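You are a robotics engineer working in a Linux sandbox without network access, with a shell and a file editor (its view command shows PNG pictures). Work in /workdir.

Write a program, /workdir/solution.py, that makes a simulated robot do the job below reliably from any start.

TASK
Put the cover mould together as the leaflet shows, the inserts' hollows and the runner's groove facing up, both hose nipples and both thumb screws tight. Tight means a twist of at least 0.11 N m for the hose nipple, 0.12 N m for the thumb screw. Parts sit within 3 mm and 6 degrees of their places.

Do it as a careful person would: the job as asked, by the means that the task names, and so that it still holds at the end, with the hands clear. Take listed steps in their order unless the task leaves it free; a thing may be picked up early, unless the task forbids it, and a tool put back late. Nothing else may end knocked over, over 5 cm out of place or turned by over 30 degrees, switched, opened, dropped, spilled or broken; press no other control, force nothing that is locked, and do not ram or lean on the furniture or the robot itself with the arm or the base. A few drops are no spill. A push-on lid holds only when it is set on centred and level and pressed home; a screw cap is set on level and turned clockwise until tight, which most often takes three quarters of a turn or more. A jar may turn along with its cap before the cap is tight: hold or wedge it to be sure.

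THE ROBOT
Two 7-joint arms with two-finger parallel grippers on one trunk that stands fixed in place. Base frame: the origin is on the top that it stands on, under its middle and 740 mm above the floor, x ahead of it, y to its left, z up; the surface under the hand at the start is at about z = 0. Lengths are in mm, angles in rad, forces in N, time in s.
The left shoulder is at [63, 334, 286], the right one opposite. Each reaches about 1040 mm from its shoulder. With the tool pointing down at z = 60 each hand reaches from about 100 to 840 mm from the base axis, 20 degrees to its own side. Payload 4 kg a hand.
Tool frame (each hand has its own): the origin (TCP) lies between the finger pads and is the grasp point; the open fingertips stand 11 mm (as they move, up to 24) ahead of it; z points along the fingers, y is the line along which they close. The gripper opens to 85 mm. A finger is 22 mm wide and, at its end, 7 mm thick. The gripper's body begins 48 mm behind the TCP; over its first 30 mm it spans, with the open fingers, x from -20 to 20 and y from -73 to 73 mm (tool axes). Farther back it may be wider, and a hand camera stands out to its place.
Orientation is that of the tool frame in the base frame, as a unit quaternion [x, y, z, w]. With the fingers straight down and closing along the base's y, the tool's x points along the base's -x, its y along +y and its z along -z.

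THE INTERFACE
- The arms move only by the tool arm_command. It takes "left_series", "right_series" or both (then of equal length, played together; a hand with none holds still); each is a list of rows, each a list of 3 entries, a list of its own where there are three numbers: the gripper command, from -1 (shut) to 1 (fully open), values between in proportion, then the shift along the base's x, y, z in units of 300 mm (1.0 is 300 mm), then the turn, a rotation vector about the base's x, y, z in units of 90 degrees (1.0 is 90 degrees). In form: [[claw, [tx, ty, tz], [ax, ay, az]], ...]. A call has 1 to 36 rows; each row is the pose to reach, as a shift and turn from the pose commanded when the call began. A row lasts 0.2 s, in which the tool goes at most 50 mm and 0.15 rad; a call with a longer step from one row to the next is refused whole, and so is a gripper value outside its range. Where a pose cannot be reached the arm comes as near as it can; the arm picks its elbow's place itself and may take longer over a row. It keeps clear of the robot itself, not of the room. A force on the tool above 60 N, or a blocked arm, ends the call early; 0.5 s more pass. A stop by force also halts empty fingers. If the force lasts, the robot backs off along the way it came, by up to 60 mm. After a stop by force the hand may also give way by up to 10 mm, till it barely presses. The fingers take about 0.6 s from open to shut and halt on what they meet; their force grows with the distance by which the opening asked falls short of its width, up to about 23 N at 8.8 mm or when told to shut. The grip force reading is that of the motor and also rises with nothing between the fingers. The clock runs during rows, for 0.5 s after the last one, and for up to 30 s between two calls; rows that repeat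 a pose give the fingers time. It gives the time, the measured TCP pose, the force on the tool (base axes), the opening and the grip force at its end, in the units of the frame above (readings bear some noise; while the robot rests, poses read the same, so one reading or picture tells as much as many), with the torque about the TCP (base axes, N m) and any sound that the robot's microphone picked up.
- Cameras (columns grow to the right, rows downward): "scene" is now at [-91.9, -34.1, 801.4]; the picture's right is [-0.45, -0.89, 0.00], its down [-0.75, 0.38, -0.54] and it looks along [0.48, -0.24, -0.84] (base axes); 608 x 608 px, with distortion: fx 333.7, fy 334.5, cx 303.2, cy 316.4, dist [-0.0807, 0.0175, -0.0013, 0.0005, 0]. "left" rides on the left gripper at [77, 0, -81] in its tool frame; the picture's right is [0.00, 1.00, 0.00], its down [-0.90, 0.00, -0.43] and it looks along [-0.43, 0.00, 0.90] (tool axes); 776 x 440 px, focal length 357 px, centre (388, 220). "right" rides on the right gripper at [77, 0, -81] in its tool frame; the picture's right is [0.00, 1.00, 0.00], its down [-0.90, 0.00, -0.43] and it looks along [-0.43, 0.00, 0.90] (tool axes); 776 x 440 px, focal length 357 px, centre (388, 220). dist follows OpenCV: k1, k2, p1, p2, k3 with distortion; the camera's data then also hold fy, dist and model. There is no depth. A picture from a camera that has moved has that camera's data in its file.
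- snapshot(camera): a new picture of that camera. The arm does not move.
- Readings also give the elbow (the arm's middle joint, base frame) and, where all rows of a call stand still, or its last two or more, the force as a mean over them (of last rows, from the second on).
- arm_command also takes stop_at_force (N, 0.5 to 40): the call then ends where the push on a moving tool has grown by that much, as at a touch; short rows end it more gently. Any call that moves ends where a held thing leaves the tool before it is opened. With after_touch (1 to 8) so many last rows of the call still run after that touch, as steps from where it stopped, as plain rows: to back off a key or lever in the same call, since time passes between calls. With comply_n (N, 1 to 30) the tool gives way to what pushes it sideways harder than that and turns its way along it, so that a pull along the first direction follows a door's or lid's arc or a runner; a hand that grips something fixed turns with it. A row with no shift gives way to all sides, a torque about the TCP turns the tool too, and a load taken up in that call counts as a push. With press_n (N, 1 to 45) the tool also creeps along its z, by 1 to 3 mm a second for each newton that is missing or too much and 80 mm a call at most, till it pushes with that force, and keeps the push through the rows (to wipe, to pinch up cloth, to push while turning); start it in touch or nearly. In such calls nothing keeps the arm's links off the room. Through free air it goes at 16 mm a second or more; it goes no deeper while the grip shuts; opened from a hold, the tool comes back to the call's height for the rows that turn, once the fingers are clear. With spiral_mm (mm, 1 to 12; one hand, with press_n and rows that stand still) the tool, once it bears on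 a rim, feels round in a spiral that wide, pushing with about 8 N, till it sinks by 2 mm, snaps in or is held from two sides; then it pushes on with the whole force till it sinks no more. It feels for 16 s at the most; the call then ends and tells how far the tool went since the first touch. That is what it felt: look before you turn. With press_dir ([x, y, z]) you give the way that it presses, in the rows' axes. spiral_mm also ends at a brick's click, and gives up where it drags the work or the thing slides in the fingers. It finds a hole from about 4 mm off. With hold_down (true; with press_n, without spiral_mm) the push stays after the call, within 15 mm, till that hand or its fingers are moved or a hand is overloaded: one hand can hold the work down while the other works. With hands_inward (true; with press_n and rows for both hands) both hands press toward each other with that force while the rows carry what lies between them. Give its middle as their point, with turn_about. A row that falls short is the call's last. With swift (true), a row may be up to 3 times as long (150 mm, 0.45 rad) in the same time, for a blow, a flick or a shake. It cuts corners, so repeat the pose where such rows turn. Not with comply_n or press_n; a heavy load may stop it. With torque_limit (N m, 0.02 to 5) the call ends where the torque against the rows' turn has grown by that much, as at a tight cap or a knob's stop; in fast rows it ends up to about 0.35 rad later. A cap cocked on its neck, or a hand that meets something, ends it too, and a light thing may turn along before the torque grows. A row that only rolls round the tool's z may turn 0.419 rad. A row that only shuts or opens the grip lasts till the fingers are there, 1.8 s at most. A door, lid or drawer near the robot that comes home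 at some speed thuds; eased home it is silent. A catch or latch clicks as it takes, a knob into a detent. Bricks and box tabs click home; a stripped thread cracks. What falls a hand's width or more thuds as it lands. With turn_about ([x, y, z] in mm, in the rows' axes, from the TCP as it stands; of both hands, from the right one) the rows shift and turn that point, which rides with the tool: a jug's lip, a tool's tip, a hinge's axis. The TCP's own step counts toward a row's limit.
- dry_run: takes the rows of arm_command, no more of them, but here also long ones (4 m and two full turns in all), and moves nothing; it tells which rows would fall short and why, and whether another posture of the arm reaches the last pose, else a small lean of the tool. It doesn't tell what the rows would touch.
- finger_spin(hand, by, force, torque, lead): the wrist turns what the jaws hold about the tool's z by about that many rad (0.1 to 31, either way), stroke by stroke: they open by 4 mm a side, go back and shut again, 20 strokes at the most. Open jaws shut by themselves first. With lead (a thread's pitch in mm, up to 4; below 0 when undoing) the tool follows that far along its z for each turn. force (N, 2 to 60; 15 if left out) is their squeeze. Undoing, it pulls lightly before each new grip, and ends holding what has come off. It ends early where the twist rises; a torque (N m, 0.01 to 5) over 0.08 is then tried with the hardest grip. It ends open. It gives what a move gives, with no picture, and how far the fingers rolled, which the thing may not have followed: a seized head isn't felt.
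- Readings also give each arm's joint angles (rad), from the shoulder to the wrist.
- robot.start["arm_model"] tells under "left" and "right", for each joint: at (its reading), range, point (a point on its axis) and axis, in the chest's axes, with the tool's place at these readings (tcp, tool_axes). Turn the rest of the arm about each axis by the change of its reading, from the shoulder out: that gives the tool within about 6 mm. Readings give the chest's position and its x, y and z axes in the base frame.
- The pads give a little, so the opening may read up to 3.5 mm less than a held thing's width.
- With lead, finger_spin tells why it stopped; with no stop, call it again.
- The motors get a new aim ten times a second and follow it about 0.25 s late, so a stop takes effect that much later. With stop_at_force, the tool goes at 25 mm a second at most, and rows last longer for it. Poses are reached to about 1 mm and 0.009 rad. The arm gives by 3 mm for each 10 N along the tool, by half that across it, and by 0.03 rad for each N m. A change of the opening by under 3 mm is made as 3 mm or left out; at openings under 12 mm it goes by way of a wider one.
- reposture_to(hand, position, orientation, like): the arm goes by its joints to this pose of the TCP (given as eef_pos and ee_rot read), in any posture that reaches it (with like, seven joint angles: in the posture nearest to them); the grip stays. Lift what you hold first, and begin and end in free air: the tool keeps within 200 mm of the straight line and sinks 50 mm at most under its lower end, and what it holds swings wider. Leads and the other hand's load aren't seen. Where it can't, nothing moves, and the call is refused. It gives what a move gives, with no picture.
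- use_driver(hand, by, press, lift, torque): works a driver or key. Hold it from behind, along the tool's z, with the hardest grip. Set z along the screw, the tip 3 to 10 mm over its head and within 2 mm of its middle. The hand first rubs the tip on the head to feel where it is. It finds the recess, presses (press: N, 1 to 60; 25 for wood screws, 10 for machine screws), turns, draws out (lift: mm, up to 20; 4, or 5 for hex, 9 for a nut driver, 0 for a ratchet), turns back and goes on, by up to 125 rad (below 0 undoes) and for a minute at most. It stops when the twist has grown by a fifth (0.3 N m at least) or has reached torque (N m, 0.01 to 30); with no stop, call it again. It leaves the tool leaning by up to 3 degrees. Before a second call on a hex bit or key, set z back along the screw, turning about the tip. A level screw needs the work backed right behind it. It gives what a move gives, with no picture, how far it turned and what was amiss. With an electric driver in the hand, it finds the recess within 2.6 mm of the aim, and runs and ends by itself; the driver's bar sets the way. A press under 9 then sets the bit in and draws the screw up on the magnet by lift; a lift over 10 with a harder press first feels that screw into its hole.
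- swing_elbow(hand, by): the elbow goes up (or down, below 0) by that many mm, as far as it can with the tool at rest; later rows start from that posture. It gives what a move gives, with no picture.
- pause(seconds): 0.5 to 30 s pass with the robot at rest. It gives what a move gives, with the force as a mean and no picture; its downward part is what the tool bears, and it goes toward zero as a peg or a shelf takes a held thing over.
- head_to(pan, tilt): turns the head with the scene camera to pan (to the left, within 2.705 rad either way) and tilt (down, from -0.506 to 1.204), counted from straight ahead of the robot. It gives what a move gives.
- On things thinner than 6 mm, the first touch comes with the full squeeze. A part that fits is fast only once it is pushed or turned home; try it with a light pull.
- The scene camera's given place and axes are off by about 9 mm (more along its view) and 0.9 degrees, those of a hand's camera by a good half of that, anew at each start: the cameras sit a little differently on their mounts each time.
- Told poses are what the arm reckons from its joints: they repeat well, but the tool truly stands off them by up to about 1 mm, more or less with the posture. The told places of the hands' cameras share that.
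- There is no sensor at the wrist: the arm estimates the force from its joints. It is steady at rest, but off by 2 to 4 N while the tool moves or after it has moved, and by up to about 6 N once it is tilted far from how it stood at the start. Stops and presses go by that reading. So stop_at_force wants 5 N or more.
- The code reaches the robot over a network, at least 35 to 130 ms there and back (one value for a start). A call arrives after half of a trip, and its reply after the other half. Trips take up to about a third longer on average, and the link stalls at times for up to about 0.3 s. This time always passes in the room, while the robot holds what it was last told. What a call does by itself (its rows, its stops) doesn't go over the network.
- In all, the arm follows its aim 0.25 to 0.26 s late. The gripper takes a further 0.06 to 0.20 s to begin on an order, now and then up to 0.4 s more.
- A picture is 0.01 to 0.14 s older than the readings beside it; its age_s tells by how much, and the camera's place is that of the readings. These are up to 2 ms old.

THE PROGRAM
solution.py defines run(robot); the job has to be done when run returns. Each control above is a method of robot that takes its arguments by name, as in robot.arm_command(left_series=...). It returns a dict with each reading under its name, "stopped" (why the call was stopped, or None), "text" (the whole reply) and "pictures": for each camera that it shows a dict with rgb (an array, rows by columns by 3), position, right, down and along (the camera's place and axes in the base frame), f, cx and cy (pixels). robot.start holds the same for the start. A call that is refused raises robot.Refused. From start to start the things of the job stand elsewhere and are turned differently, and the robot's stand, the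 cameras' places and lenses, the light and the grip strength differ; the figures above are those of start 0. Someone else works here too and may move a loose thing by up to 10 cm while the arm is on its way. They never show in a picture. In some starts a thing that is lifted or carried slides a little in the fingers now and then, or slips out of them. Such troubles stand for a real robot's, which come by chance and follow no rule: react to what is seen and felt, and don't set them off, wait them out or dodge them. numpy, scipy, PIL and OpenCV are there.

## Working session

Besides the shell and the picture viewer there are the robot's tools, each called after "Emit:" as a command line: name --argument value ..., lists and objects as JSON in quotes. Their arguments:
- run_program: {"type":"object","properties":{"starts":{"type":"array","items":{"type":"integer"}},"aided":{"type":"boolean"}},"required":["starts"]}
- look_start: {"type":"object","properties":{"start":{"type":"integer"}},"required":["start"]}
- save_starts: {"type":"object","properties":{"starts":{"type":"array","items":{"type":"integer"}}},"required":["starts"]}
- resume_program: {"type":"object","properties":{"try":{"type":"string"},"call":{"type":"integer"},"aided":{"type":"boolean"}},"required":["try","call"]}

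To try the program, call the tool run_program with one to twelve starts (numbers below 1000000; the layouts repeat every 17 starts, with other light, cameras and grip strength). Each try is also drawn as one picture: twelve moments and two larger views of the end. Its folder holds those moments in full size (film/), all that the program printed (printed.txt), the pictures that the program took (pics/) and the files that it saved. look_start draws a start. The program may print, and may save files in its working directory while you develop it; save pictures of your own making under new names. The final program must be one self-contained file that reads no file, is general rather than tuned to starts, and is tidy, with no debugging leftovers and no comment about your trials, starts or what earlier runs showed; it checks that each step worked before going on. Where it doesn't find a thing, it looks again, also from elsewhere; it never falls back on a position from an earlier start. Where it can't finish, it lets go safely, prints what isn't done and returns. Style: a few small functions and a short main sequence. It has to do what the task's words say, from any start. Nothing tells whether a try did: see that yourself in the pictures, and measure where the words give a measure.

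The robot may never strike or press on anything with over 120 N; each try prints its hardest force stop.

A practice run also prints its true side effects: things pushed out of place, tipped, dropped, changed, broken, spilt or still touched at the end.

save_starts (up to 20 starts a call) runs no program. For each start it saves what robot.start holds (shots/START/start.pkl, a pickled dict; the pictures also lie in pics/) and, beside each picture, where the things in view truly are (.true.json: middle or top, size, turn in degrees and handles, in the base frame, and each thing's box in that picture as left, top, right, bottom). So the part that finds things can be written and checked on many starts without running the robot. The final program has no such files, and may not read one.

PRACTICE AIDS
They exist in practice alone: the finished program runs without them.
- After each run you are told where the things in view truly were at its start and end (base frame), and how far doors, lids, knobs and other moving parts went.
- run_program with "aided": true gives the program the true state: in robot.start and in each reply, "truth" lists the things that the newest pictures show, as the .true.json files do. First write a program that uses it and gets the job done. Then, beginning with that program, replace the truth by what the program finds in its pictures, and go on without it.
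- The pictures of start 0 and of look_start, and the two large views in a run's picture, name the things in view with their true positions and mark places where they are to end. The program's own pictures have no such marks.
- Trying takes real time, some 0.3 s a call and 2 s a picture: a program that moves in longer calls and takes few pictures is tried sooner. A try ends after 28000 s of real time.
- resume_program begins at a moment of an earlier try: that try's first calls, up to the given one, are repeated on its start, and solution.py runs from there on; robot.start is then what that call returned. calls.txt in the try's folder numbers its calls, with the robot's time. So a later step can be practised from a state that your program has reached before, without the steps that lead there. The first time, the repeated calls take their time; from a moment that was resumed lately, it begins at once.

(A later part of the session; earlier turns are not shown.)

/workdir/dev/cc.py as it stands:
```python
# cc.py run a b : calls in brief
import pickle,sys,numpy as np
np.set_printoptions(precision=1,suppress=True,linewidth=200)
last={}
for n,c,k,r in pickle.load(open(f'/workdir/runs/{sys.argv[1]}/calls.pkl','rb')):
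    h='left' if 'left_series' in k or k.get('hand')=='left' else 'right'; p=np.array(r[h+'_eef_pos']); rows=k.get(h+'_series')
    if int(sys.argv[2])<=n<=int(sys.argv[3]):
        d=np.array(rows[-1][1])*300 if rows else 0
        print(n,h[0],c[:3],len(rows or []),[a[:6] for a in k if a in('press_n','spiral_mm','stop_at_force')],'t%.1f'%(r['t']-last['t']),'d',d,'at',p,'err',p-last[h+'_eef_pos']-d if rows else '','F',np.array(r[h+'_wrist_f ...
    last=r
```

```bash
cd /workdir/runs; sed -n '/^== guide pillar/,$p' 023_start86/log.txt | grep -v "inspect cav\|inspect run" | cut -c1-130 | head -75
```

```text
== guide pillar right [ 311.11 -211.68 34. ] 1.0 lean 0.00 w 14 # 313
  pre [-1.11 -0.56 0 0 0 0 ] 0.77
  hand (([ 0.03, 0 , 0 ]), 0.78) (([ 0.78, -0.6 , 0.35]), 0.86) 14.1 []
  host [-0.04 -0.19 -0.02] 0.96 191
  pressed 8 [ 0.65 0.65 0.5 0.06 -0.1 0.09] [-1.7 -0.5 6.3] 14.1
  host [-0.28 -0.05 -0.03] 0.92 181
  seat 0.0 [-0.29 -0.35 0 ] 0.77 []
== guide pillar right [ 311.11 -262.1 34. ] 1.0 lean 0.00 w 14 # 334
  pre [-0.89 -0.22 0 0 0 0 ] 0.88
  hand (([ 0.02, 0 , 0 ]), 0.8) (([ 0.98, -0.92, 0.16]), 0.83) 14.1 []
  host [-0.08 -0.1 0 ] 0.9 172
  pressed 8 [-0.13 -0.06 0.4 -0.21 0.09 -0.14] [-1.3 -0.2 5.8] 14.1
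  host [ 0.01 -0.19 0.04] 0.89 165
  seat 0.0 [-0.03 -0.13 0 ] 0.88 []
== guide pillar right [ 310.83 -312.29 34. ] 1.0 lean 0.00 w 14 # 350
  pre [-0.06 -0.33 0 0 0 0 ] 0.8
  hand (([-0.01, 0 , 0 ]), 0.83) (([ 0.57, -0.64, 0.03]), 0.86) 14.1 []
  host [-0.28 0.14 -0.06] 0.97 174
  pressed 8 [ 0.54 -0.25 0.1 0.1 -0.06 -0.07] [-2.3 -0.2 5.8] 14.1
  host [-0.1 0.11 -0.05] 0.95 167
  seat 0.0 [ 0.05 -0.36 0 ] 0.73 []
== guide pillar right [ 311.03 -362.34 34. ] 1.0 lean 0.00 w 14 # 367
  pre [-0.24 -0.63 0 0 0 0 ] 0.78
  hand (([-0.23, 0 , 0 ]), 0.74) (([ 1.02, -1.23, 0.12]), 0.85) 14.1 []
  host [-0.26 -0.06 0.02] 0.92 172
  pressed 8 [ 0.15 0.43 0.6 -0.11 -0.03 -0.11] [-2.4 -1.7 7.8] 14.1
  host [-0.1 -0.09 0.01] 0.91 175
  seat 0.0 [0.17 0.05 0 ] 0.79 []
  inspect guide pillar 0.4 0.86 242
  inspect guide pillar 0.4 0.81 244
  inspect guide pillar 0.5 0.76 238
  inspect guide pillar 0.3 0.87 242
== top plate right [458.83 5.98 10. ] 1.0 lean 0.00 w 44 # 396
  pre [-0.44 1.26 0 0 0 -0.1 ] 0.92
  hand (([-0., -0., 0]), 0.84) (([ 0.13, -0.21, 0.15]), 0.89) 44.2 []
  host [-3.01 -2.99 0 ] 0.0 0
  pressed 8 [-0.3 0.07 0 -0.16 0 0.16] [0.1 0 1.3] 44.2
  host [ 0.27 0.06 -0.36] 0.86 9
  seat 0.0 [-1.01 -0.12 0.29] 0.88 []
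== guide bush right [ 381.56 -310.34 9. ] 1.0 lean 0.00 w 27.6 # 412
  pre [-0.3 -0.05 0 0 0 0 ] 0.88
  hand (([ 0.02, 0 , 0 ]), 0.77) (([-0.75, 0.79, -1.07]), 0.76) 27.2 []
  host [0.13 0.27 0.12] 0.9 139
  pressed 8 [ 0.25 0.2 2.9 0.06 -0.1 0.15] [-0.5 0.1 7.1] 27.2
   #426 arm_command {'press_n': 15, 'spiral_mm': 2.5} 16.8s [' [1.3, -0.1, -0.2]']
  pressed 15 [ 1.75 0.1 2.5 -0.1 -0.06 -0.87] [0.8 1.7 6. ] 27.2
   #427 arm_command {'press_n': 15, 'spiral_mm': 2.5} 6.6s [' [-3.4, 1.4, 0.3]', 'SANK']
  pressed 15 [-1.85 1.1 2.7 -0.15 -0.88 0.46] [0.1 0.7 2.1] 27.2
  host [ 1.76 -1.02 -2. ] 0.83 108
  seat 0.0 [-0.33 0.39 0 ] 0.86 []
== guide bush right [ 556.55 -323.54 9. ] 1.0 lean 0.00 w 27.6 # 430
  pre [-0.94 -0.57 0 0 0 0 ] 0.92
  hand (([0.39, 0 , 0 ]), 0.74) (([-0.16, 0.62, -0.61]), 0.75) 27.5 []
  host [ 2.12 -0.26 -2.22] 0.87 137
  pressed 8 [ 0.7 0.85 30.2 -0.06 0.15 0.04] [-1.6 -0.3 7.9] 27.5
   #445 arm_command {'press_n': 15, 'spiral_mm': 2.5} 16.8s [' [-1.1, -0.5, -0.4]']
  pressed 15 [-0.4 0.45 30.1 0.01 -0.25 -0.83] [ 0.7 -1.2 9.8] 27.2
   #446 arm_command {'press_n': 15, 'spiral_mm': 2.5} 16.8s [' [-1.3, -0.2, 0.0]']
  pressed 15 [-1.9 0.05 29.8 -0.14 -0.31 -0.83] [ 0.6 -0.9 10. ] 27.2
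  hand (([-0.17, 0 , 0 ]), 0.78) (([ 0.7 , -0.95, 1.03]), 0.77) 27.2 []
  host [ 1.68 -0.4 -1.77] 0.91 149
  pressed 8 [ 0.02 0.8 29.6 0.09 0.21 0.27] [-1.1 -0.5 7.2] 27.2
   #451 arm_command {'press_n': 15, 'spiral_mm': 2.5} 16.8s [' [-0.9, -0.6, 0.1]']
  pressed 15 [-0.88 -0.2 29.9 0.16 -0.19 -1. ] [ 0.6 -0.8 8.7] 27.2
   #452 arm_command {'press_n': 15, 'spiral_mm': 2.5} 8.0s [' [-3.5, -0.6, -29.7]', 'SANK']
  pressed 15 [-4.18 -0.4 0 0.93 -1.02 -0.03] [0.2 0.1 3.6] 27.2
  host [ 0.4 1. -0.25] 0.9 125
  seat 0.0 [-0.39 -0.22 0 ] 0.93 []
== guide bush right [ 54.58 -99.57 9. ] 1.0 lean 0.30 w 27.6 # 455
  pre [-0.25 -0.03 0 0 0 0 ] 0.79
  hand (([0.22, 0 , 0 ]), 0.5) (([-3.87, 5.22, -3.43]), 0.65) 27.5 []
  SLID
  host [ 0.69 0.92 -0.29] 0.94 91
  hand (([-0.05, 0 , 0 ]), 0.67) (([ 0.41, -0.56, 0.14]), 0.69) 27.5 []
  host [ 0.38 1.02 -0.21] 0.91 95
```

```bash
cd /workdir/runs; sed -n '/# 455$/,$p' 023_start86/log.txt | grep -v "inspect cav\|inspect run\|arm_command" | cut -c1-110 | head -62; cd ../dev; python3 cc.py 023_start86 422 429
```

```text
== guide bush right [ 54.58 -99.57 9. ] 1.0 lean 0.30 w 27.6 # 455
  pre [-0.25 -0.03 0 0 0 0 ] 0.79
  hand (([0.22, 0 , 0 ]), 0.5) (([-3.87, 5.22, -3.43]), 0.65) 27.5 []
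  SLID
  host [ 0.69 0.92 -0.29] 0.94 91
  hand (([-0.05, 0 , 0 ]), 0.67) (([ 0.41, -0.56, 0.14]), 0.69) 27.5 []
  host [ 0.38 1.02 -0.21] 0.91 95
  pressed 8 [-0.01 0.29 26.02 -0.18 0.07 0.42] [-0.6 1.1 7.5] 27.5
  pressed 15 [-1.21 0.09 17.92 0.43 -0.33 -0.02] [-1. 1.3 1.7] 27.2
  pressed 11 [-0.81 0.69 16.52 0.61 -0.72 -0.12] [-1. -0.1 11.5] 27.2
  hand (([ 1.55, 0 , 0 ]), 0.24) (([ 1.34, -4.77, -17.19]), 0.79) 27.2 []
  SLID
  host [0.18 0.93 0.02] 0.87 90
Setback: the guide bush doesn't go in
TROUBLE [ 348.1 -100. 126.4] 27.2 # 479
  found guide bush [439.76 -17.47 9. ] [0 0 1.] 0.73 []
  inspect guide bush 1.3 0.70 291
  inspect guide bush 0.4 0.75 274
== guide bush right [439.76 -17.47 9. ] 1.0 lean 0.00 w 27.6 # 511
  pre [-0.06 0.41 0 0 0 0 ] 0.89
  hand (([ 0.12, 0 , 0 ]), 0.73) (([-0.71, 0.66, -1.67]), 0.77) 27.5 []
  host [ 0.34 0.62 -0.04] 0.86 102
  pressed 8 [ 1.56 -2.43 21.1 -0.21 -0.14 -0.07] [ 2.5 -5.5 6.3] 27.5
  pressed 15 [ 5.36 -10.03 8.2 -0.1 0.06 0.02] [1. 0.8 2.3] 27.5
  pressed 11 [ 5.76 -9.93 8. -0.1 0.06 0.02] [-0.2 -0.2 10.5] 27.5
  hand (([-0.03, 0 , 0 ]), 0.79) (([-0.73, 0.64, -1.16]), 0.78) 27.5 []
  host [0.17 2.04 0.22] 0.81 94
  pressed 8 [ 1.96 -2.1 23.2 -0.25 0.01 -0.29] [-0.3 -3.7 7.6] 27.5
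  pressed 15 [ 5.66 -12.1 8.1 0.45 -0.13 -0.45] [-1.4 1.4 2.5] 27.5
  pressed 11 [ 6.16 -11.9 7.8 0.45 -0.13 -0.45] [-2.6 0.4 10.6] 27.5
  hand (([-0.2, 0 , 0 ]), 0.8) (([-0.88, 0.62, -1.32]), 0.8) 27.5 []
  host [0.78 2.31 0.31] 0.77 93
  pressed 8 [ 2.19 -3.55 21.5 -0.27 -0.24 -0.16] [ 1.6 -4.5 6.4] 27.5
  pressed 15 [ 5.49 -12.95 8.1 0.45 -0.13 0 ] [-2. 0.6 1.5] 27.5
  pressed 11 [ 6.19 -12.55 7.9 0.3 -0.17 0 ] [-3.2 -0.3 10.2] 27.5
Setback: the guide bush doesn't go in
TROUBLE [346.2 -93.5 120. ] 27.5 # 539
  found guide bush [440.14 -18.26 9. ] [0 0 1.] 0.69 []
  inspect guide bush 1.9 0.81 293
  inspect guide bush 1.8 0.78 275
== guide bush right [440.14 -18.26 9. ] 1.0 lean 0.00 w 27.6 # 571
  pre [-0.5 0.13 0 0 0 0 ] 0.88
  hand (([ 0.34, 0 , 0 ]), 0.76) (([-0.66, 0.98, -1.67]), 0.73) 28.2 []
  host [0.24 1.95 0.41] 0.78 93
  pressed 8 [ 1.56 -2.61 22.4 -0.37 -0.19 -0.25] [ 1.6 -5. 6.3] 28.2
  pressed 15 [ 4.16 -12.41 8.3 0.7 0.78 0.11] [-1.8 -0.1 1.8] 28.2
  pressed 11 [ 4.96 -12.31 8. 0.75 0.62 0.16] [-3.1 -1.2 10.1] 28.2
  hand (([ 0.39, 0 , 0 ]), 0.76) (([-0.13, 0.41, -1.1 ]), 0.74) 28.2 []
  host [0.29 2.39 0.5 ] 0.81 96
  pressed 8 [ 1.88 -2.41 22.8 -0.73 -0.37 0.08] [ 0.6 -5.8 9.2] 28.2
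  pressed 15 [ 3.58 -13.01 8.3 0.61 -0.08 -0.33] [-2.2 0.6 2.2] 28.2
  pressed 11 [ 4.08 -12.81 8.1 0.61 -0.08 -0.33] [-3.3 -0.4 10.7] 28.2
  hand (([ 0.21, 0 , 0 ]), 0.76) (([-0.49, 0.62, -1.36]), 0.8) 28.2 []
  host [0.63 2.55 0.48] 0.83 105
  pressed 8 [ 1.02 -3.14 22.9 -0.21 -0.14 0.03] [ 1.5 -4.2 6.9] 28.2
  pressed 15 [ 3.42 -13.14 8.4 1.17 -0.01 0.03] [-0.2 0.2 1.9] 28.2
  pressed 11 [ 4.32 -12.94 7.8 1.17 -0.01 0.03] [-1.9 -1.3 12.3] 28.2
Setback: the guide bush doesn't go in
TROUBLE [347.4 -93.1 119. ] 27.5 # 599
  found guide bush [439.85 -18.44 9. ] [0 0 1.] 0.77 []
  inspect guide bush 2.6 0.72 288
  host [0 2.79 0.68] 0.73 316
422 r arm 3 [] t1.2 d [ 1.1 -1.  -1.4] at [253.1 -97.3 124.4] err [0.2 0.  0.4] F [-0.9  1.7  0. ] 27.2 
424 r arm 5 [] t1.9 d [  0.2   0.2 -18. ] at [253.6 -97.6 106.3] err [ 0.3 -0.5 -0.1] F [-2.4  1.9  0.2] 27.2 
425 r arm 27 ['press_'] t6.0 d [0. 0. 0.] at [253.8 -97.1  77.3] err [  0.2   0.5 -29. ] F [-0.5  0.1  7.1] 27.2 
426 r arm 7 ['press_', 'spiral'] t16.8 d [0. 0. 0.] at [255.3 -97.2  76.9] err [ 1.5 -0.1 -0.4] F [0.8 1.7 6. ] 27.2 
427 r arm 7 ['press_', 'spiral'] t6.6 d [0. 0. 0.] at [251.7 -96.2  77.1] err [-3.6  1.   0.2] F [0.1 0.7 2.1] 27.2 stopped in row 7 (right hand): it sank a
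428 r arm 1 [] t1.0 d [0. 0. 0.] at [251.9 -95.9  75.9] err [ 0.2  0.3 -1.2] F [-0.8  1.3  0.4] 35.2 
429 r arm 3 [] t1.3 d [ 0.  0. 48.] at [251.2 -96.3 124.5] err [-0.7 -0.4  0.6] F [-0.1  0.7 -0.4] 35.2 
```

```bash
cd /workdir/runs; sed -n '/^== top plate/,$p' 023_start77/log.txt | grep -v "inspect\|arm_command\|  host\|  seat" | cut -c1-150 | sed -n '8,60p'
```

```text
  SLID
  pressed 8 [ 0.45 -0.23 0.72 0.28 0 0.03] [-1.8 -0.6 2.9] 44.1
== guide bush right [ 393.57 -217.33 9. ] 1.0 lean 0.00 w 27.6 # 416
  pre [-0.39 0.24 0 0 0 0 ] 0.93
  hand (([-0., -0., 0]), 0.75) (([-0.63, 0.79, -2.14]), 0.8) 28.1 []
  pressed 8 [0 -0.14 0.9 -0.1 -0.06 0.07] [-1.8 -0.8 6.9] 28.1
== guide bush right [ 528.87 -300.85 9. ] 1.0 lean 0.00 w 27.6 # 432
  pre [-0.54 0.23 0 0 0 0 ] 0.9
MISS [ 0.15 -0.11 -19.76 0 0 0 ] [ 0.08 0.65 0.03 1.74 -0.03 0.75 -0.7 ]
Setback: the held thing left the tool
TROUBLE [ 528.4 -300.9 81.2] 0.0 # 440
  found guide bush [ 547.98 -258.33 9. ] [0 0 1.] 0.69 []
== guide bush right [ 436.46 -283.86 9. ] 1.0 lean 0.00 w 27.6 # 467
  pre [-0.6 0.13 0 0 0 0 ] 0.91
  hand (([-0.03, 0 , 0 ]), 0.78) (([ 0.39, -0.61, 1.8 ]), 0.81) 28.1 []
  pressed 8 [ 0.36 0.01 0.6 -0.04 -0.11 -0.2 ] [-1.1 -1.4 7.6] 28.1
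== guide bush right [203.15 -92.67 9. ] 1.0 lean 0.00 w 27.6 # 483
  pre [-0.49 0.32 0 0 0 0 ] 0.92
  hand (([ 0.21, 0 , 0 ]), 0.81) (([-1.52, 1.78, -2.85]), 0.89) 28.1 []
  pressed 8 [ 0.01 0.5 1. -0.1 0.06 -0.02] [-0.9 0.2 7.4] 28.1
== guide bush right [ 547.98 -258.33 9. ] 1.0 lean 0.00 w 27.6 # 499
  pre [-3.32 -1.59 0 0 0 0 ] 0.47
Setback: the grip on the guide bush reads 22 mm
TROUBLE [ 548.7 -261.6 34.3] 21.5 # 505
  found guide bush [ 549.26 -258.63 9. ] [0 0 1.] 0.68 []
== guide bush right [ 549.26 -258.63 9. ] 1.0 lean 0.00 w 27.6 # 532
  pre [-3.11 0.08 0 0 0 0 ] 0.38
Setback: the guide bush is no longer where it was
TROUBLE [ 549. -258.6 80.6] 42.0 # 536
  found guide bush [ 549.37 -258.48 9. ] [0 0 1.] 0.65 []
== guide bush right [ 549.37 -258.48 9. ] 1.0 lean 0.00 w 27.6 # 562
  pre [-3.39 0.12 0 0 0 0 ] 0.4
Setback: the guide bush is no longer where it was
TROUBLE [ 549.1 -258.7 80.4] 41.5 # 566
   ? [ 546. -262.] 581 [('guide bush*', 0.87), ('guide bush', 0.69), ('guide bush*', 0.38)]
   ? [ 546. -262.] 581 [('guide bush*', 0.87), ('guide bush', 0.69), ('guide bush*', 0.38)]
   ? [ 553. -260.] 632 [('guide bush*', 0.87), ('guide bush', 0.69), ('guide bush*', 0.39)]
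  comb guide bush [ 549.33 -258.63 9.08] [0 -0.01 -1. ] 0.88 535 535 []
  seek guide bush None []
   ? [266. 533.] 551 [('guide bush', 0.37)]
   ? [ 546. -260.] 619 [('guide bush*', 0.69), ('guide bush', 0.62), ('guide bush*', 0.42)]
   ? [ 546. -260.] 611 [('guide bush*', 0.7), ('guide bush', 0.62), ('guide bush*', 0.42)]
   ? [ 548. -250.] 752 [('guide bush*', 0.69), ('guide bush', 0.62), ('guide bush*', 0.44)]
   ? [266. 407.] 472 [('guide bush*', 0.34), ('guide bush*', 0.31), ('guide bush', 0.24)]
   ? [266. 438.] 493 [('guide bush*', 0.37), ('guide bush*', 0.36), ('guide bush', 0.21)]
   ? [456. 429.] 63 [('guide bush*', 0.29), ('guide bush*', 0.24), ('guide bush', 0.19)]
   ? [266. 533.] 551 [('guide bush*', 0.48), ('guide bush*', 0.4), ('guide bush', 0.37)]
   ? [447. 398.] 62 [('guide bush*', 0.3), ('guide bush*', 0.27), ('guide bush', 0.17)]
   ? [283. 398.] 57 [('guide bush*', 0.34), ('guide bush*', 0.25), ('guide bush', 0.23)]
  seek guide bush [300.44 -69.71 0 ] []
  comb guide bush [ 349.55 -149.01 -3.87] [ 0 -0.98 0.22] 0.97 63 369 []
  seek guide bush [300.21 30.29 0 ] []
  comb guide bush [255.96 69.12 36.26] [0 -0.99 0.13] 0.89 18 114 []
```

```bash
cd /workdir/dev; ls; wc -l src/*; cat build.sh; cat src/a_shapes.py
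```

```text
all.py
ba.py
ba2.py
ba3.py
build.sh
c1.py
c10.py
c11.py
c2.py
c3.py
c4.py
c5.py
c6.py
c7.py
c8.py
c9.py
cc.py
cl.sh
ed.py
fake.py
h.py
k1.py
k2.py
k3.py
k4.py
lib0.py
mont.py
o1
o2
prof.py
prof2.py
prof3.py
q1.py
q10.py
q2.py
q3.py
q4.py
q5.py
q6.py
q7.py
q8.py
q9.py
rp.py
rp2.py
shots.pkl
sim.py
sm.sh
src
src_v1
src_v2
src_v3
src_v4
src_v5
src_v6
t0.py
t1.py
t2.py
t3.py
t4.py
t5.py
t6.py
t7.py
t8.py
t9.py
tr.sh
tt.py
u.py
v.py
w1.py
w2.py
w3.py
w4.py
w5.py
w6.py
w7.py
w8.py
w8b.py
w9.py
  274 src/a_shapes.py
  180 src/b_view.py
   50 src/b_view0.py
  329 src/c_arm.py
  201 src/d_find.py
  199 src/e_bench.py
  156 src/f_plan.py
  379 src/g_work.py
   68 src/spy.py
   67 src/x1.py
   33 src/x2.py
   16 src/x3.py
   23 src/x4.py
   15 src/x5.py
 1990 total
cd /workdir/dev/src
cat a_shapes.py b_view.py c_arm.py d_find.py e_bench.py f_plan.py g_work.py > ../all.py
if [ "$1" = final ]; then grep -v '#D$' ../all.py > /workdir/solution.py; else cat ../all.py $1 spy.py > /workdir/solution.py; fi
[ -n "$DROP" ] && sed -i "s/^DROP = .*/DROP = $DROP/" /workdir/solution.py
python3 -c "exec(open('/workdir/solution.py').read())"
"""Puts the cover mould together: runner bar, inserts, hose nipples, pillars,
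top plate, guide bushes, sprue bush, locating ring and thumb screws.

Every part is found in the hand cameras' pictures by fitting its known shape to
their edges. Lengths are in mm, angles in rad, poses are 4 x 4 matrices.
"""
from contextlib import suppress
from copy import copy
from dataclasses import dataclass
from itertools import product

import cv2
import numpy as np
from numpy.linalg import inv, norm
from scipy.ndimage import gaussian_filter1d
from scipy.optimize import least_squares
from scipy.spatial.transform import Rotation

PI = np.pi
SIDES = (-1, 1)


class Trouble(Exception):
    """A step did not work."""


class Refusal(Trouble):
    """The robot refused a call, and nothing moved."""


# ---------------------------------------------------------------- poses

def pose(xyz=(0, 0, 0), yaw=0.0, pitch=0.0, roll=0.0):
    T = np.eye(4)
    T[:3, :3] = turn((0, 0, yaw)) @ turn((0, pitch, 0)) @ turn((roll, 0, 0))
    T[:3, 3] = xyz
    return T


def turn(vector):
    return cv2.Rodrigues(np.array(vector, float))[0]


def placed(T, points):
    return np.asarray(points, float) @ T[:3, :3].T + T[:3, 3]


def step_between(a, b):
    """Shift and rotation vector, in the base's axes, that take a to b."""
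    spin = Rotation.from_matrix(b[:3, :3] @ a[:3, :3].T).as_rotvec()
    return np.concatenate([b[:3, 3] - a[:3, 3], spin])


def stepped(T, step):
    T = T.copy()
    T[:3, 3] += step[:3]
    if len(step) > 3:
        T[:3, :3] = turn(step[3:]) @ T[:3, :3]
    return T


def raised(T, by):
    return stepped(T, (0, 0, by))


def line(a, b, stride=40.0):
    """Poses from a (left out) to b, close enough to each other to be rows."""
    step = step_between(a, b)
    n = int(max(norm(step[:3]) / stride, norm(step[3:]) / 0.13)) + 1
    return [stepped(a, step * (i + 1) / n) for i in range(n)]


def heading(T):
    return np.arctan2(T[1, 0], T[0, 0])


def apart(a, b):
    """Distance between two poses, seen from above."""
    return norm(a[:2, 3] - b[:2, 3])


# ---------------------------------------------------------------- shapes

def block(a, b, z0, z1, x=0.0, y=0.0):
    """A solid: middle, half sizes, radius of its upright edges."""
    return (x, y, (z0 + z1) / 2, a, b, (z1 - z0) / 2, 0.0)


def drum(r, z0, z1):
    return block(r, r, z0, z1)[:6] + (r,)


def circle(r, z, x=0.0, y=0.0):
    """An edge: rows of a point and its tangent."""
    a = np.linspace(0, 2 * PI, int(12 + 2.5 * r), endpoint=False)
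    c, s, o = np.cos(a), np.sin(a), 0 * a
    return np.c_[x + r * c, y + r * s, z + o, -s, c, o]


def segment(a, b):
    a, b = np.array(a, float), np.array(b, float)
    length = norm(b - a)
    along = np.linspace(1.5, length - 1.5, int(2 + length ** 0.7))[:, None]
    tangent = (b - a) / length
    return np.c_[a + along * tangent, 0 * along + tangent]


def oblong(a, b, z, x=0.0, y=0.0):
    ends = [(x - a, y - b, z), (x + a, y - b, z), (x + a, y + b, z), (x - a, y + b, z)]
    return np.vstack([segment(ends[i - 1], ends[i]) for i in range(4)])


def rims(solid):
    """The edges of a solid."""
    x, y, z, a, b, h, r = solid
    if r:
        return [circle(r, z + h * s) for s in SIDES]
    posts = [segment((x + a * i, y + b * j, z - h), (x + a * i, y + b * j, z + h))
             for i, j in product(SIDES, SIDES)]
    return [oblong(a, b, z + h * s, x, y) for s in SIDES] + posts


class Shape:
    """A kind of thing: its solids, its edges, its colour and the ways in which it can rest."""

    def __init__(self, name, solids, marks=(), colour=None, rests=(), edges=None, hollow=()):
        self.name, self.solids, self.colour, self.hollow = name, solids, colour, hollow
        self.hull = np.vstack([rim for s in solids for rim in rims(s)])
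        self.edges = np.vstack([*(edges or [self.hull]), *marks])
        self.height = self.hull[:, 2].max()
        self.middle = np.array([0, 0, self.height / 2])
        self.radius = norm(self.hull[:, :3] - self.middle, axis=1).max()
        self.rests = [self.resting(pose(pitch=a, roll=b)) for a, b in [(0, 0), *rests]]
        self.round = all(s[6] for s in solids) and np.allclose(
            (self.edges[:, :2] * self.edges[:, 3:5]).sum(1), 0)

    def resting(self, T):
        """The pose in which it lies on the mat over the origin, turned like T."""
        T = stepped(T, -placed(T, self.middle))
        return raised(T, -placed(T, self.hull[:, :3])[:, 2].min())

    def balls(self):
        """Balls (x, y, z, radius) along its edges."""
        picks = np.unique(self.hull[:, :3] // 11, axis=0, return_index=True)[1]
        return np.c_[self.hull[picks, :3], np.full(len(picks), 7.0)]


@dataclass(eq=False)
class Thing:
    shape: Shape
    T: np.ndarray
    score: float = 0.0  # the share of its edges that the pictures show
    sight: float = 0.0  # how many edge points they should show

    @property
    def evidence(self):
        return (self.score - 0.2) * self.sight

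    @property
    def middle(self):
        return placed(self.T, self.shape.middle)

    @property
    def upright(self):
        return self.T[2, 2] > 0.97

    def outline(self, eye):
        """Points and tangents of its edges, its drums' flanks and its hollow's walls that face eye."""
        edges = [self.shape.edges]
        ex, ey, _ = eye = placed(inv(self.T), eye)
        for wall in self.shape.hollow:
            x, y, _, tx, ty, _ = wall.T
            edges.append(wall[tx * (ey - y) - ty * (ex - x) > 0.15 * norm(eye)])
        for (_, _, z, _, _, h, r), s in product(self.shape.solids, SIDES):
            if 0 < r < np.hypot(ex, ey):
                a = np.arctan2(ey, ex) + s * np.arccos(r / np.hypot(ex, ey))
                x, y = r * np.cos(a), r * np.sin(a)
                edges.append(segment((x, y, z - h), (x, y, z + h)))
        edges = np.vstack(edges)
        return placed(self.T, edges[:, :3]), edges[:, 3:] @ self.T[:3, :3].T


class Solids:
    """The solids of some things, for asking about distances and lines of sight."""

    def __init__(self, things):
        rows = [(inv(t.T), s) for t in things for s in t.shape.solids]
        frames, self.sizes = (np.array(part) for part in zip(*rows))
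        self.axes = frames[:, :3, :3]
        self.origins = frames[:, :3, 3] - self.sizes[:, :3]

    def local(self, points):
        return self.axes @ points.reshape(-1, 3).T + self.origins[:, :, None]

    def gap(self, points):
        x, y, z = (np.abs(self.local(points)) - self.sizes[:, 3:6, None]).swapaxes(0, 1)
        radius = self.sizes[:, 6:]
        flat = corner_gap(x + radius, y + radius) - radius
        return corner_gap(flat, z).min(0).reshape(points.shape[:-1])

    def hide(self, points, eye):
        start = self.local(eye)
        ray = self.local(points) - start + 1e-9
        half = self.sizes[:, 3:6, None] - 0.15
        middle, spread = -start / ray, half / np.abs(ray)
        enter, leave = (middle - spread).max(1), (middle + spread).min(1)
        a, b = (ray[:, :2] ** 2).sum(1), (ray[:, :2] * start[:, :2]).sum(1)
        radius = np.where(self.sizes[:, 6:] > 0, half[:, 0], 1e5)
        root = np.sqrt(np.maximum(b * b - a * ((start[:, :2] ** 2).sum(1) - radius ** 2), 0))
        enter, leave = np.maximum(enter, (-b - root) / a), np.minimum(leave, (root - b) / a)
        return (np.minimum(leave, 1) > np.maximum(enter, 0)).any(0)


def corner_gap(a, b):
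    return np.where(np.minimum(a, b) > 0, np.sqrt(a * a + b * b), np.maximum(a, b))


CORNERS = [(46 * i, 78 * j) for i, j in product(SIDES, SIDES)]
POCKETS = [(19 * i, 47 * j) for i, j in product(SIDES, SIDES)]
PORTS = [(0, 121 * j) for j in SIDES]
TAPS = [(0, 21 * j) for j in SIDES]
SOCKETS = list(product((-25.5, 25.5), (-75, -25, 25, 75), [4]))
ON_SIDE, ON_END, INVERTED = (PI / 2, 0), (0, PI / 2), (PI, 0)

BASE = Shape(
    "mould base", [block(62.5, 95, 0, 30), block(62.5, 135, 0, 12), block(16, 135, 0, 30)],
    edges=[oblong(62.5, 95, 30), oblong(28.5, 7.5, 30)]
    + [oblong(10.5, 36.5, 30, *p) for p in POCKETS] + [circle(7.35, 30, *p) for p in CORNERS]
    + [circle(5, 30, *p) for p in PORTS] + [oblong(16, 20, 30, 0, 115 * j) for j in SIDES])
RUNNER = Shape(
    "runner bar", [block(28, 7, 0, 30)],
    [segment((19 * s, -7, 30), (19 * s, 7, 30)) for s in SIDES],
    "warm", [ON_SIDE, ON_END, INVERTED], hollow=[oblong(21, 2, 30)])
INSERT = Shape(
    "cavity insert", [block(10, 36, 0, 30)], [], "grey", [ON_SIDE, ON_END, INVERTED],
    hollow=[segment((6.7 * s, -24 * s, 30), (6.7 * s, 24 * s, 30)) for s in SIDES]
    + [end[s * end[:, 1] > 24] for s in SIDES for end in [circle(6.7, 30, 0, 24 * s)]])
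NIPPLE = Shape(
    "hose nipple", [drum(4.1, 0, 40), drum(11.1, 7.5, 18.3), drum(5.25, 22, 37)], [],
    "warm", [ON_SIDE, (1.88, 0)],
    [circle(*c) for c in [(4.2, 0), (11.15, 7.5), (10.3, 18.9), (4.45, 18.8), (4.1, 40)]])
PILLAR = Shape(
    "guide pillar", [drum(7, 2.2, 57.8), drum(5, 0, 60)], [], "grey", [ON_SIDE])
PLATE = Shape(
    "top plate", [block(62.5, 95, 0, 8), block(22, 36, 8, 20)], colour="grey",
    edges=[oblong(62.5, 95, 8), oblong(22, 36, 20), circle(6.3, 20)]
    + [circle(11.3, 8, *p) for p in CORNERS] + [circle(2.75, 20, *p) for p in TAPS])
BUSH = Shape(
    "guide bush", [drum(10.9, 0, 8.3), drum(13.8, 8.3, 18)], [circle(7.6, z) for z in (0, 18)],
    "warm", [ON_SIDE, (1.15, 0), INVERTED])
SPRUE = Shape(
    "sprue bush", [drum(6, 0, 20), drum(12, 20, 28.3), drum(10.6, 28.3, 30)], [circle(6, 30)],
    "grey", [ON_SIDE, (1.28, 0), INVERTED])
RING = Shape(
    "locating ring", [drum(28.7, 0, 10)],
    [circle(12.5, 10)] + [circle(2.75, 10, *p) for p in TAPS], "red")
SCREW = Shape(
    "thumb screw", [drum(2.4, 0, 20), drum(5, 14.5, 20), drum(9.1, 17.7, 28.9), drum(8.1, 22, 30)], [],
    "grey", [ON_SIDE, INVERTED])
RACK = Shape("rack", [block(46, 98, 0, 20)], colour="warm", edges=[oblong(46, 98, 20)])
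STAND = Shape("stand", [drum(18, 0, 20)], [circle(6.3, 20)], "warm")
LEAFLET = Shape("leaflet", [block(155, 210, -100, 0, x=155)])
LEAFLET_SLOPE = 1.05
NEIGHBOURS = Shape("other jobs' things, left of the base",
                   [block(300, 1000, 0, 70, 240, 1580), block(200, 1000, 0, 300, 400, 1540)])
WALL = Shape("wall", [block(500, 3000, -100, 2000, x=500)])
TABLE = Shape("table", [block(3000, 3000, -500, 0)])
MAST = Shape("mast", [drum(52, 0, 400), block(60, 40, 400, 900, x=-100)])
ARM_FOOT = Shape("arm's foot", [drum(55, 0, 200), drum(70, 200, 340)])


def fingertip(opening):
    """How far the fingertips stand ahead of the TCP."""
    return np.sqrt(57.1 ** 2 - (opening / 2 - 5) ** 2) - 32.8
```

```bash
cd /workdir/dev; cat src/b_view.py
```

```text
# ---------------------------------------------------------------- pictures

MOUNT = pose((77, 0, -81.3), pitch=-0.4456) @ pose(yaw=PI / 2)
MOUNT_PLAY = np.array([4, 4, 6, 0.008, 0.008, 0.008])
FINGER = Shape("finger", [block(12.5, 5, -40, 1, y=4), block(16, 17, -75, -22, y=18)])
X, Y, Z, ROLL, PITCH, YAW = range(6)


class Camera:
    """What has been learnt about a hand camera: how it sits on its mount, and its colour cast."""

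    def __init__(self):
        self.fix, self.greys = np.eye(4), []

    def balanced(self, rgb):
        """The picture with the walls, the leaflet and the steel parts made grey."""
        sample = rgb[:280:4, ::4].reshape(-1, 3) + 1.0
        ratios = sample / sample[:, 1:2]
        self.greys.append(ratios[(np.abs(np.log(ratios)).max(1) < 0.4) & (sample.max(1) < 250)])
        return (rgb / np.median(np.vstack(self.greys[:4]), axis=0)).astype(np.float32)


class View:
    """One picture of a hand camera."""

    def __init__(self, picture, tcp, opening, camera):
        self.camera, self.f = camera, picture["f"]
        self.centre = np.array([picture["cx"], picture["cy"]])
        self.tool = pose(tcp)
        axes = np.transpose([picture[k] for k in ("right", "down", "along")])
        self.tool[:3, :3] = axes @ MOUNT[:3, :3].T
        self.fingers = [
            Thing(FINGER, self.tool @ pose(yaw=a) @ pose((0, opening / 2, fingertip(opening))))
            for a in (0, PI)]
        self.rgb = camera.balanced(picture["rgb"])
        self.size = np.array(self.rgb.shape[1::-1])
        self.rim = np.pad(self.covered(self.fingers, 11)[2:-2, 2:-2], 2, constant_values=True)
        smooth = cv2.GaussianBlur(self.rgb, (0, 0), 0.8)
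        gx, gy = (cv2.Sobel(smooth, -1, i, 1 - i, scale=1 / 8) for i in (1, 0))
        energy = (gx * gx + gy * gy).sum(2)
        self.grain = max(np.sqrt(np.median(energy)), 0.8)
        doubled = np.dstack([(gx * gx - gy * gy).sum(2), 2 * (gx * gy).sum(2)])
        self.slant = doubled / (energy + (4 * self.grain) ** 2)[..., None]
        r, g, b = cv2.split(smooth + 4)
        burnt = picture["rgb"].min(2) > 200
        self.blind = cv2.erode((picture["rgb"].min(2) > 225).astype(np.uint8), np.ones((5, 5)))
        mat = (g > 1.28 * r) & (b > 0.62 * g) & (b < 1.25 * g) & ~burnt
        red, warm = (r > 1.9 * g), (r > 1.2 * b) & (g > 1.1 * b)
        self.colours = {"mat": mat, "red": red, "warm": warm & ~red, "blue": b > 1.3 * g,
                        "grey": ~(mat | red | warm) | burnt, "dark": g < 0.8 * np.median(g)}

    @property
    def T(self):
        return self.tool @ MOUNT @ self.camera.fix

    @property
    def eye(self):
        return self.T[:3, 3]

    def project(self, points):
        local = (points - self.eye) @ self.T[:3, :3]
        return self.centre + self.f * local[..., :2] / np.maximum(local[..., 2:], 1)

    def ground(self, pixels, z):
        """Where the pixels' rays meet the level z."""
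        rays = np.c_[np.atleast_2d(pixels - self.centre) / self.f, np.ones(np.size(pixels) // 2)]
        rays = rays @ self.T[:3, :3].T
        return self.eye + rays * (z - self.eye[2]) / np.minimum(rays[:, 2:], -0.01)

    def shows(self, points, things):
        framed = (np.abs(self.project(points) - self.size / 2) < self.size / 2 - 4).all(1)
        return framed & ~Solids(things + self.fingers).hide(points, self.eye)

    def edges_of(self, thing, others):
        """Visible edge points of a thing, with their pixels and their normals in the picture."""
        points, tangents = thing.outline(self.eye)
        seen = self.shows(points, others + [thing])
        seen &= sampled(self.blind, self.project(points)[None])[0] == 0
        points, pixels = points[seen], self.project(points[seen])
        along = self.project(points + 0.1 * tangents[seen]) - pixels
        return points, pixels, along[:, ::-1] * (1, -1) / (norm(along, axis=1)[:, None] + 1e-9)

    def without(self, things):
        """The same view, blind to the edges of some things."""
        view = copy(self)
        view.blind = self.blind.copy()
        for thing in things:
            _, pixels, normals = self.edges_of(thing, things)
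            dashes = pixels[:, None] + normals[:, None, ::-1] * [(4, -4), (-4, 4)]
            cv2.polylines(view.blind, dashes.round().astype(np.int32), False, 1, 3)
        view.slant = self.slant * (view.blind == 0)[..., None]
        return view

    def offsets(self, pixels, normals, reach):
        """How far along each normal the picture has an edge; nan where it has none."""
        s = np.arange(-reach - 1.5, reach + 1.6, 0.5)
        across = pixels[:, None] + s[:, None] * normals[:, None]
        sideways = normals[:, None, ::-1] * (0.8, -0.8)
        profile = sum(sampled(self.rgb, across + k * sideways) for k in (-1, 0, 1)) / 3
        slope = 2 * norm(gaussian_filter1d(profile, 1.2, axis=1, order=1, mode="nearest"), axis=2)
        left, mid, right = slope[:, 2:-4], slope[:, 3:-3], slope[:, 4:-2]
        peak = (mid >= left) & (mid > right) & (mid > 3.5 * self.grain)
        place = s[3:-3] + 0.25 * (left - right) / np.minimum(left + right - 2 * mid, -1e-6)
        best = (peak * np.sqrt(mid) / (1 + (s[3:-3] / reach) ** 2)).argmax(1)[:, None]
        return np.take_along_axis(np.where(peak, place, np.nan), best, 1)[:, 0]

    def leverage(self, points, normals):
        """Pixels along the normals for each mm that the points shift."""
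        local = (points - self.eye) @ self.T[:3, :3]
        depthwise = -(normals * local[:, :2]).sum(1) / local[:, 2]
        return (np.c_[normals, depthwise] * self.f / local[:, 2:]) @ self.T[:3, :3].T

    def covered(self, things, grow):
        """The pixels on which some things show."""
        mask = np.zeros(self.size[::-1], np.uint8)
        for thing in things:
            for solid in thing.shape.solids:
                pixels = self.project(placed(thing.T, np.vstack(rims(solid))[:, :3]))
                cv2.fillConvexPoly(mask, cv2.convexHull(pixels.clip(-9e3, 9e3).astype(np.int32)), 1)
        return cv2.dilate(mask, np.ones((grow, grow))) > 0


def sampled(image, pixels):
    return cv2.remap(image, pixels.astype(np.float32), None, cv2.INTER_LINEAR)


def robust_step(jacobian, offsets, scale, free):
    step, stiffness = np.zeros(6), [(0.5 if k < 3 else 300) if k in free else 1e14 for k in range(6)]
    for _ in range(4):
        weights = 1 / (1 + ((offsets - jacobian @ step) / scale) ** 2) ** 2
        weighted = jacobian.T * weights
        step = np.linalg.solve(weighted @ jacobian + np.diag(stiffness), weighted @ offsets)
    return step


def variety(rows):
    """A count of edge points in which those that all run one way are worth nothing."""
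    ways = rows[:, :2] / (norm(rows[:, :2], axis=1)[:, None] + 1e-9)
    return 2 * np.sqrt(abs(np.linalg.det(ways.T @ ways)))


def fit(thing, views, others, free=(X, Y, YAW), reaches=(4, 3, 2, 1.5), frame=pose()):
    """The thing moved onto the edges in the views, along and about some axes of a frame."""
    thing, axes = Thing(thing.shape, thing.T), frame[:3, :3]
    for reach in reaches:
        rows, pivot = [], stepped(frame, thing.middle - frame[:3, 3])
        for view in views:
            points, pixels, normals = view.edges_of(thing, others)
            if len(points) > 12:
                pull = view.leverage(points, normals)
                rows.append(np.c_[pull @ axes, np.cross(points - thing.middle, pull) @ axes,
                                  view.offsets(pixels, normals, reach)])
        if not rows:
            return Thing(thing.shape, thing.T)
        rows = np.vstack(rows)
        met = rows[~np.isnan(rows[:, 6])]
        step = robust_step(met[:, :6], met[:, 6], reach / 2, free)
        thing.T = pivot @ stepped(pose(), step) @ inv(pivot) @ thing.T
        near = np.abs(met[:, 6] - met[:, :6] @ step) < 0.45 + 0.2 * norm(met[:, :3], axis=1)
        thing.sight = variety(rows) + 2
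        thing.score = variety(met[near]) / thing.sight
    return thing


def slid(thing, views, others, span):
    """The thing shifted by up to span to where the views' edges run most like its own."""
    grid = np.linspace(-span, span, int(span / 1.5) * 2 + 1)
    shifts = np.array(list(product(grid, grid, [0])))
    total, count = np.zeros(len(shifts)), 20
    for view in views:
        _, pixels, normals = (a[::2] for a in view.edges_of(thing, others))
        if len(pixels):
            moves = view.project(thing.middle + shifts) - view.project(thing.middle)
            nx, ny = normals.T
            found = sampled(view.slant, pixels + moves[:, None]).reshape(len(shifts), -1)
            total += found @ np.c_[nx * nx - ny * ny, 2 * nx * ny].ravel()
            count += len(pixels)
    return Thing(thing.shape, stepped(thing.T, shifts[total.argmax()]), total.max() / count)
```

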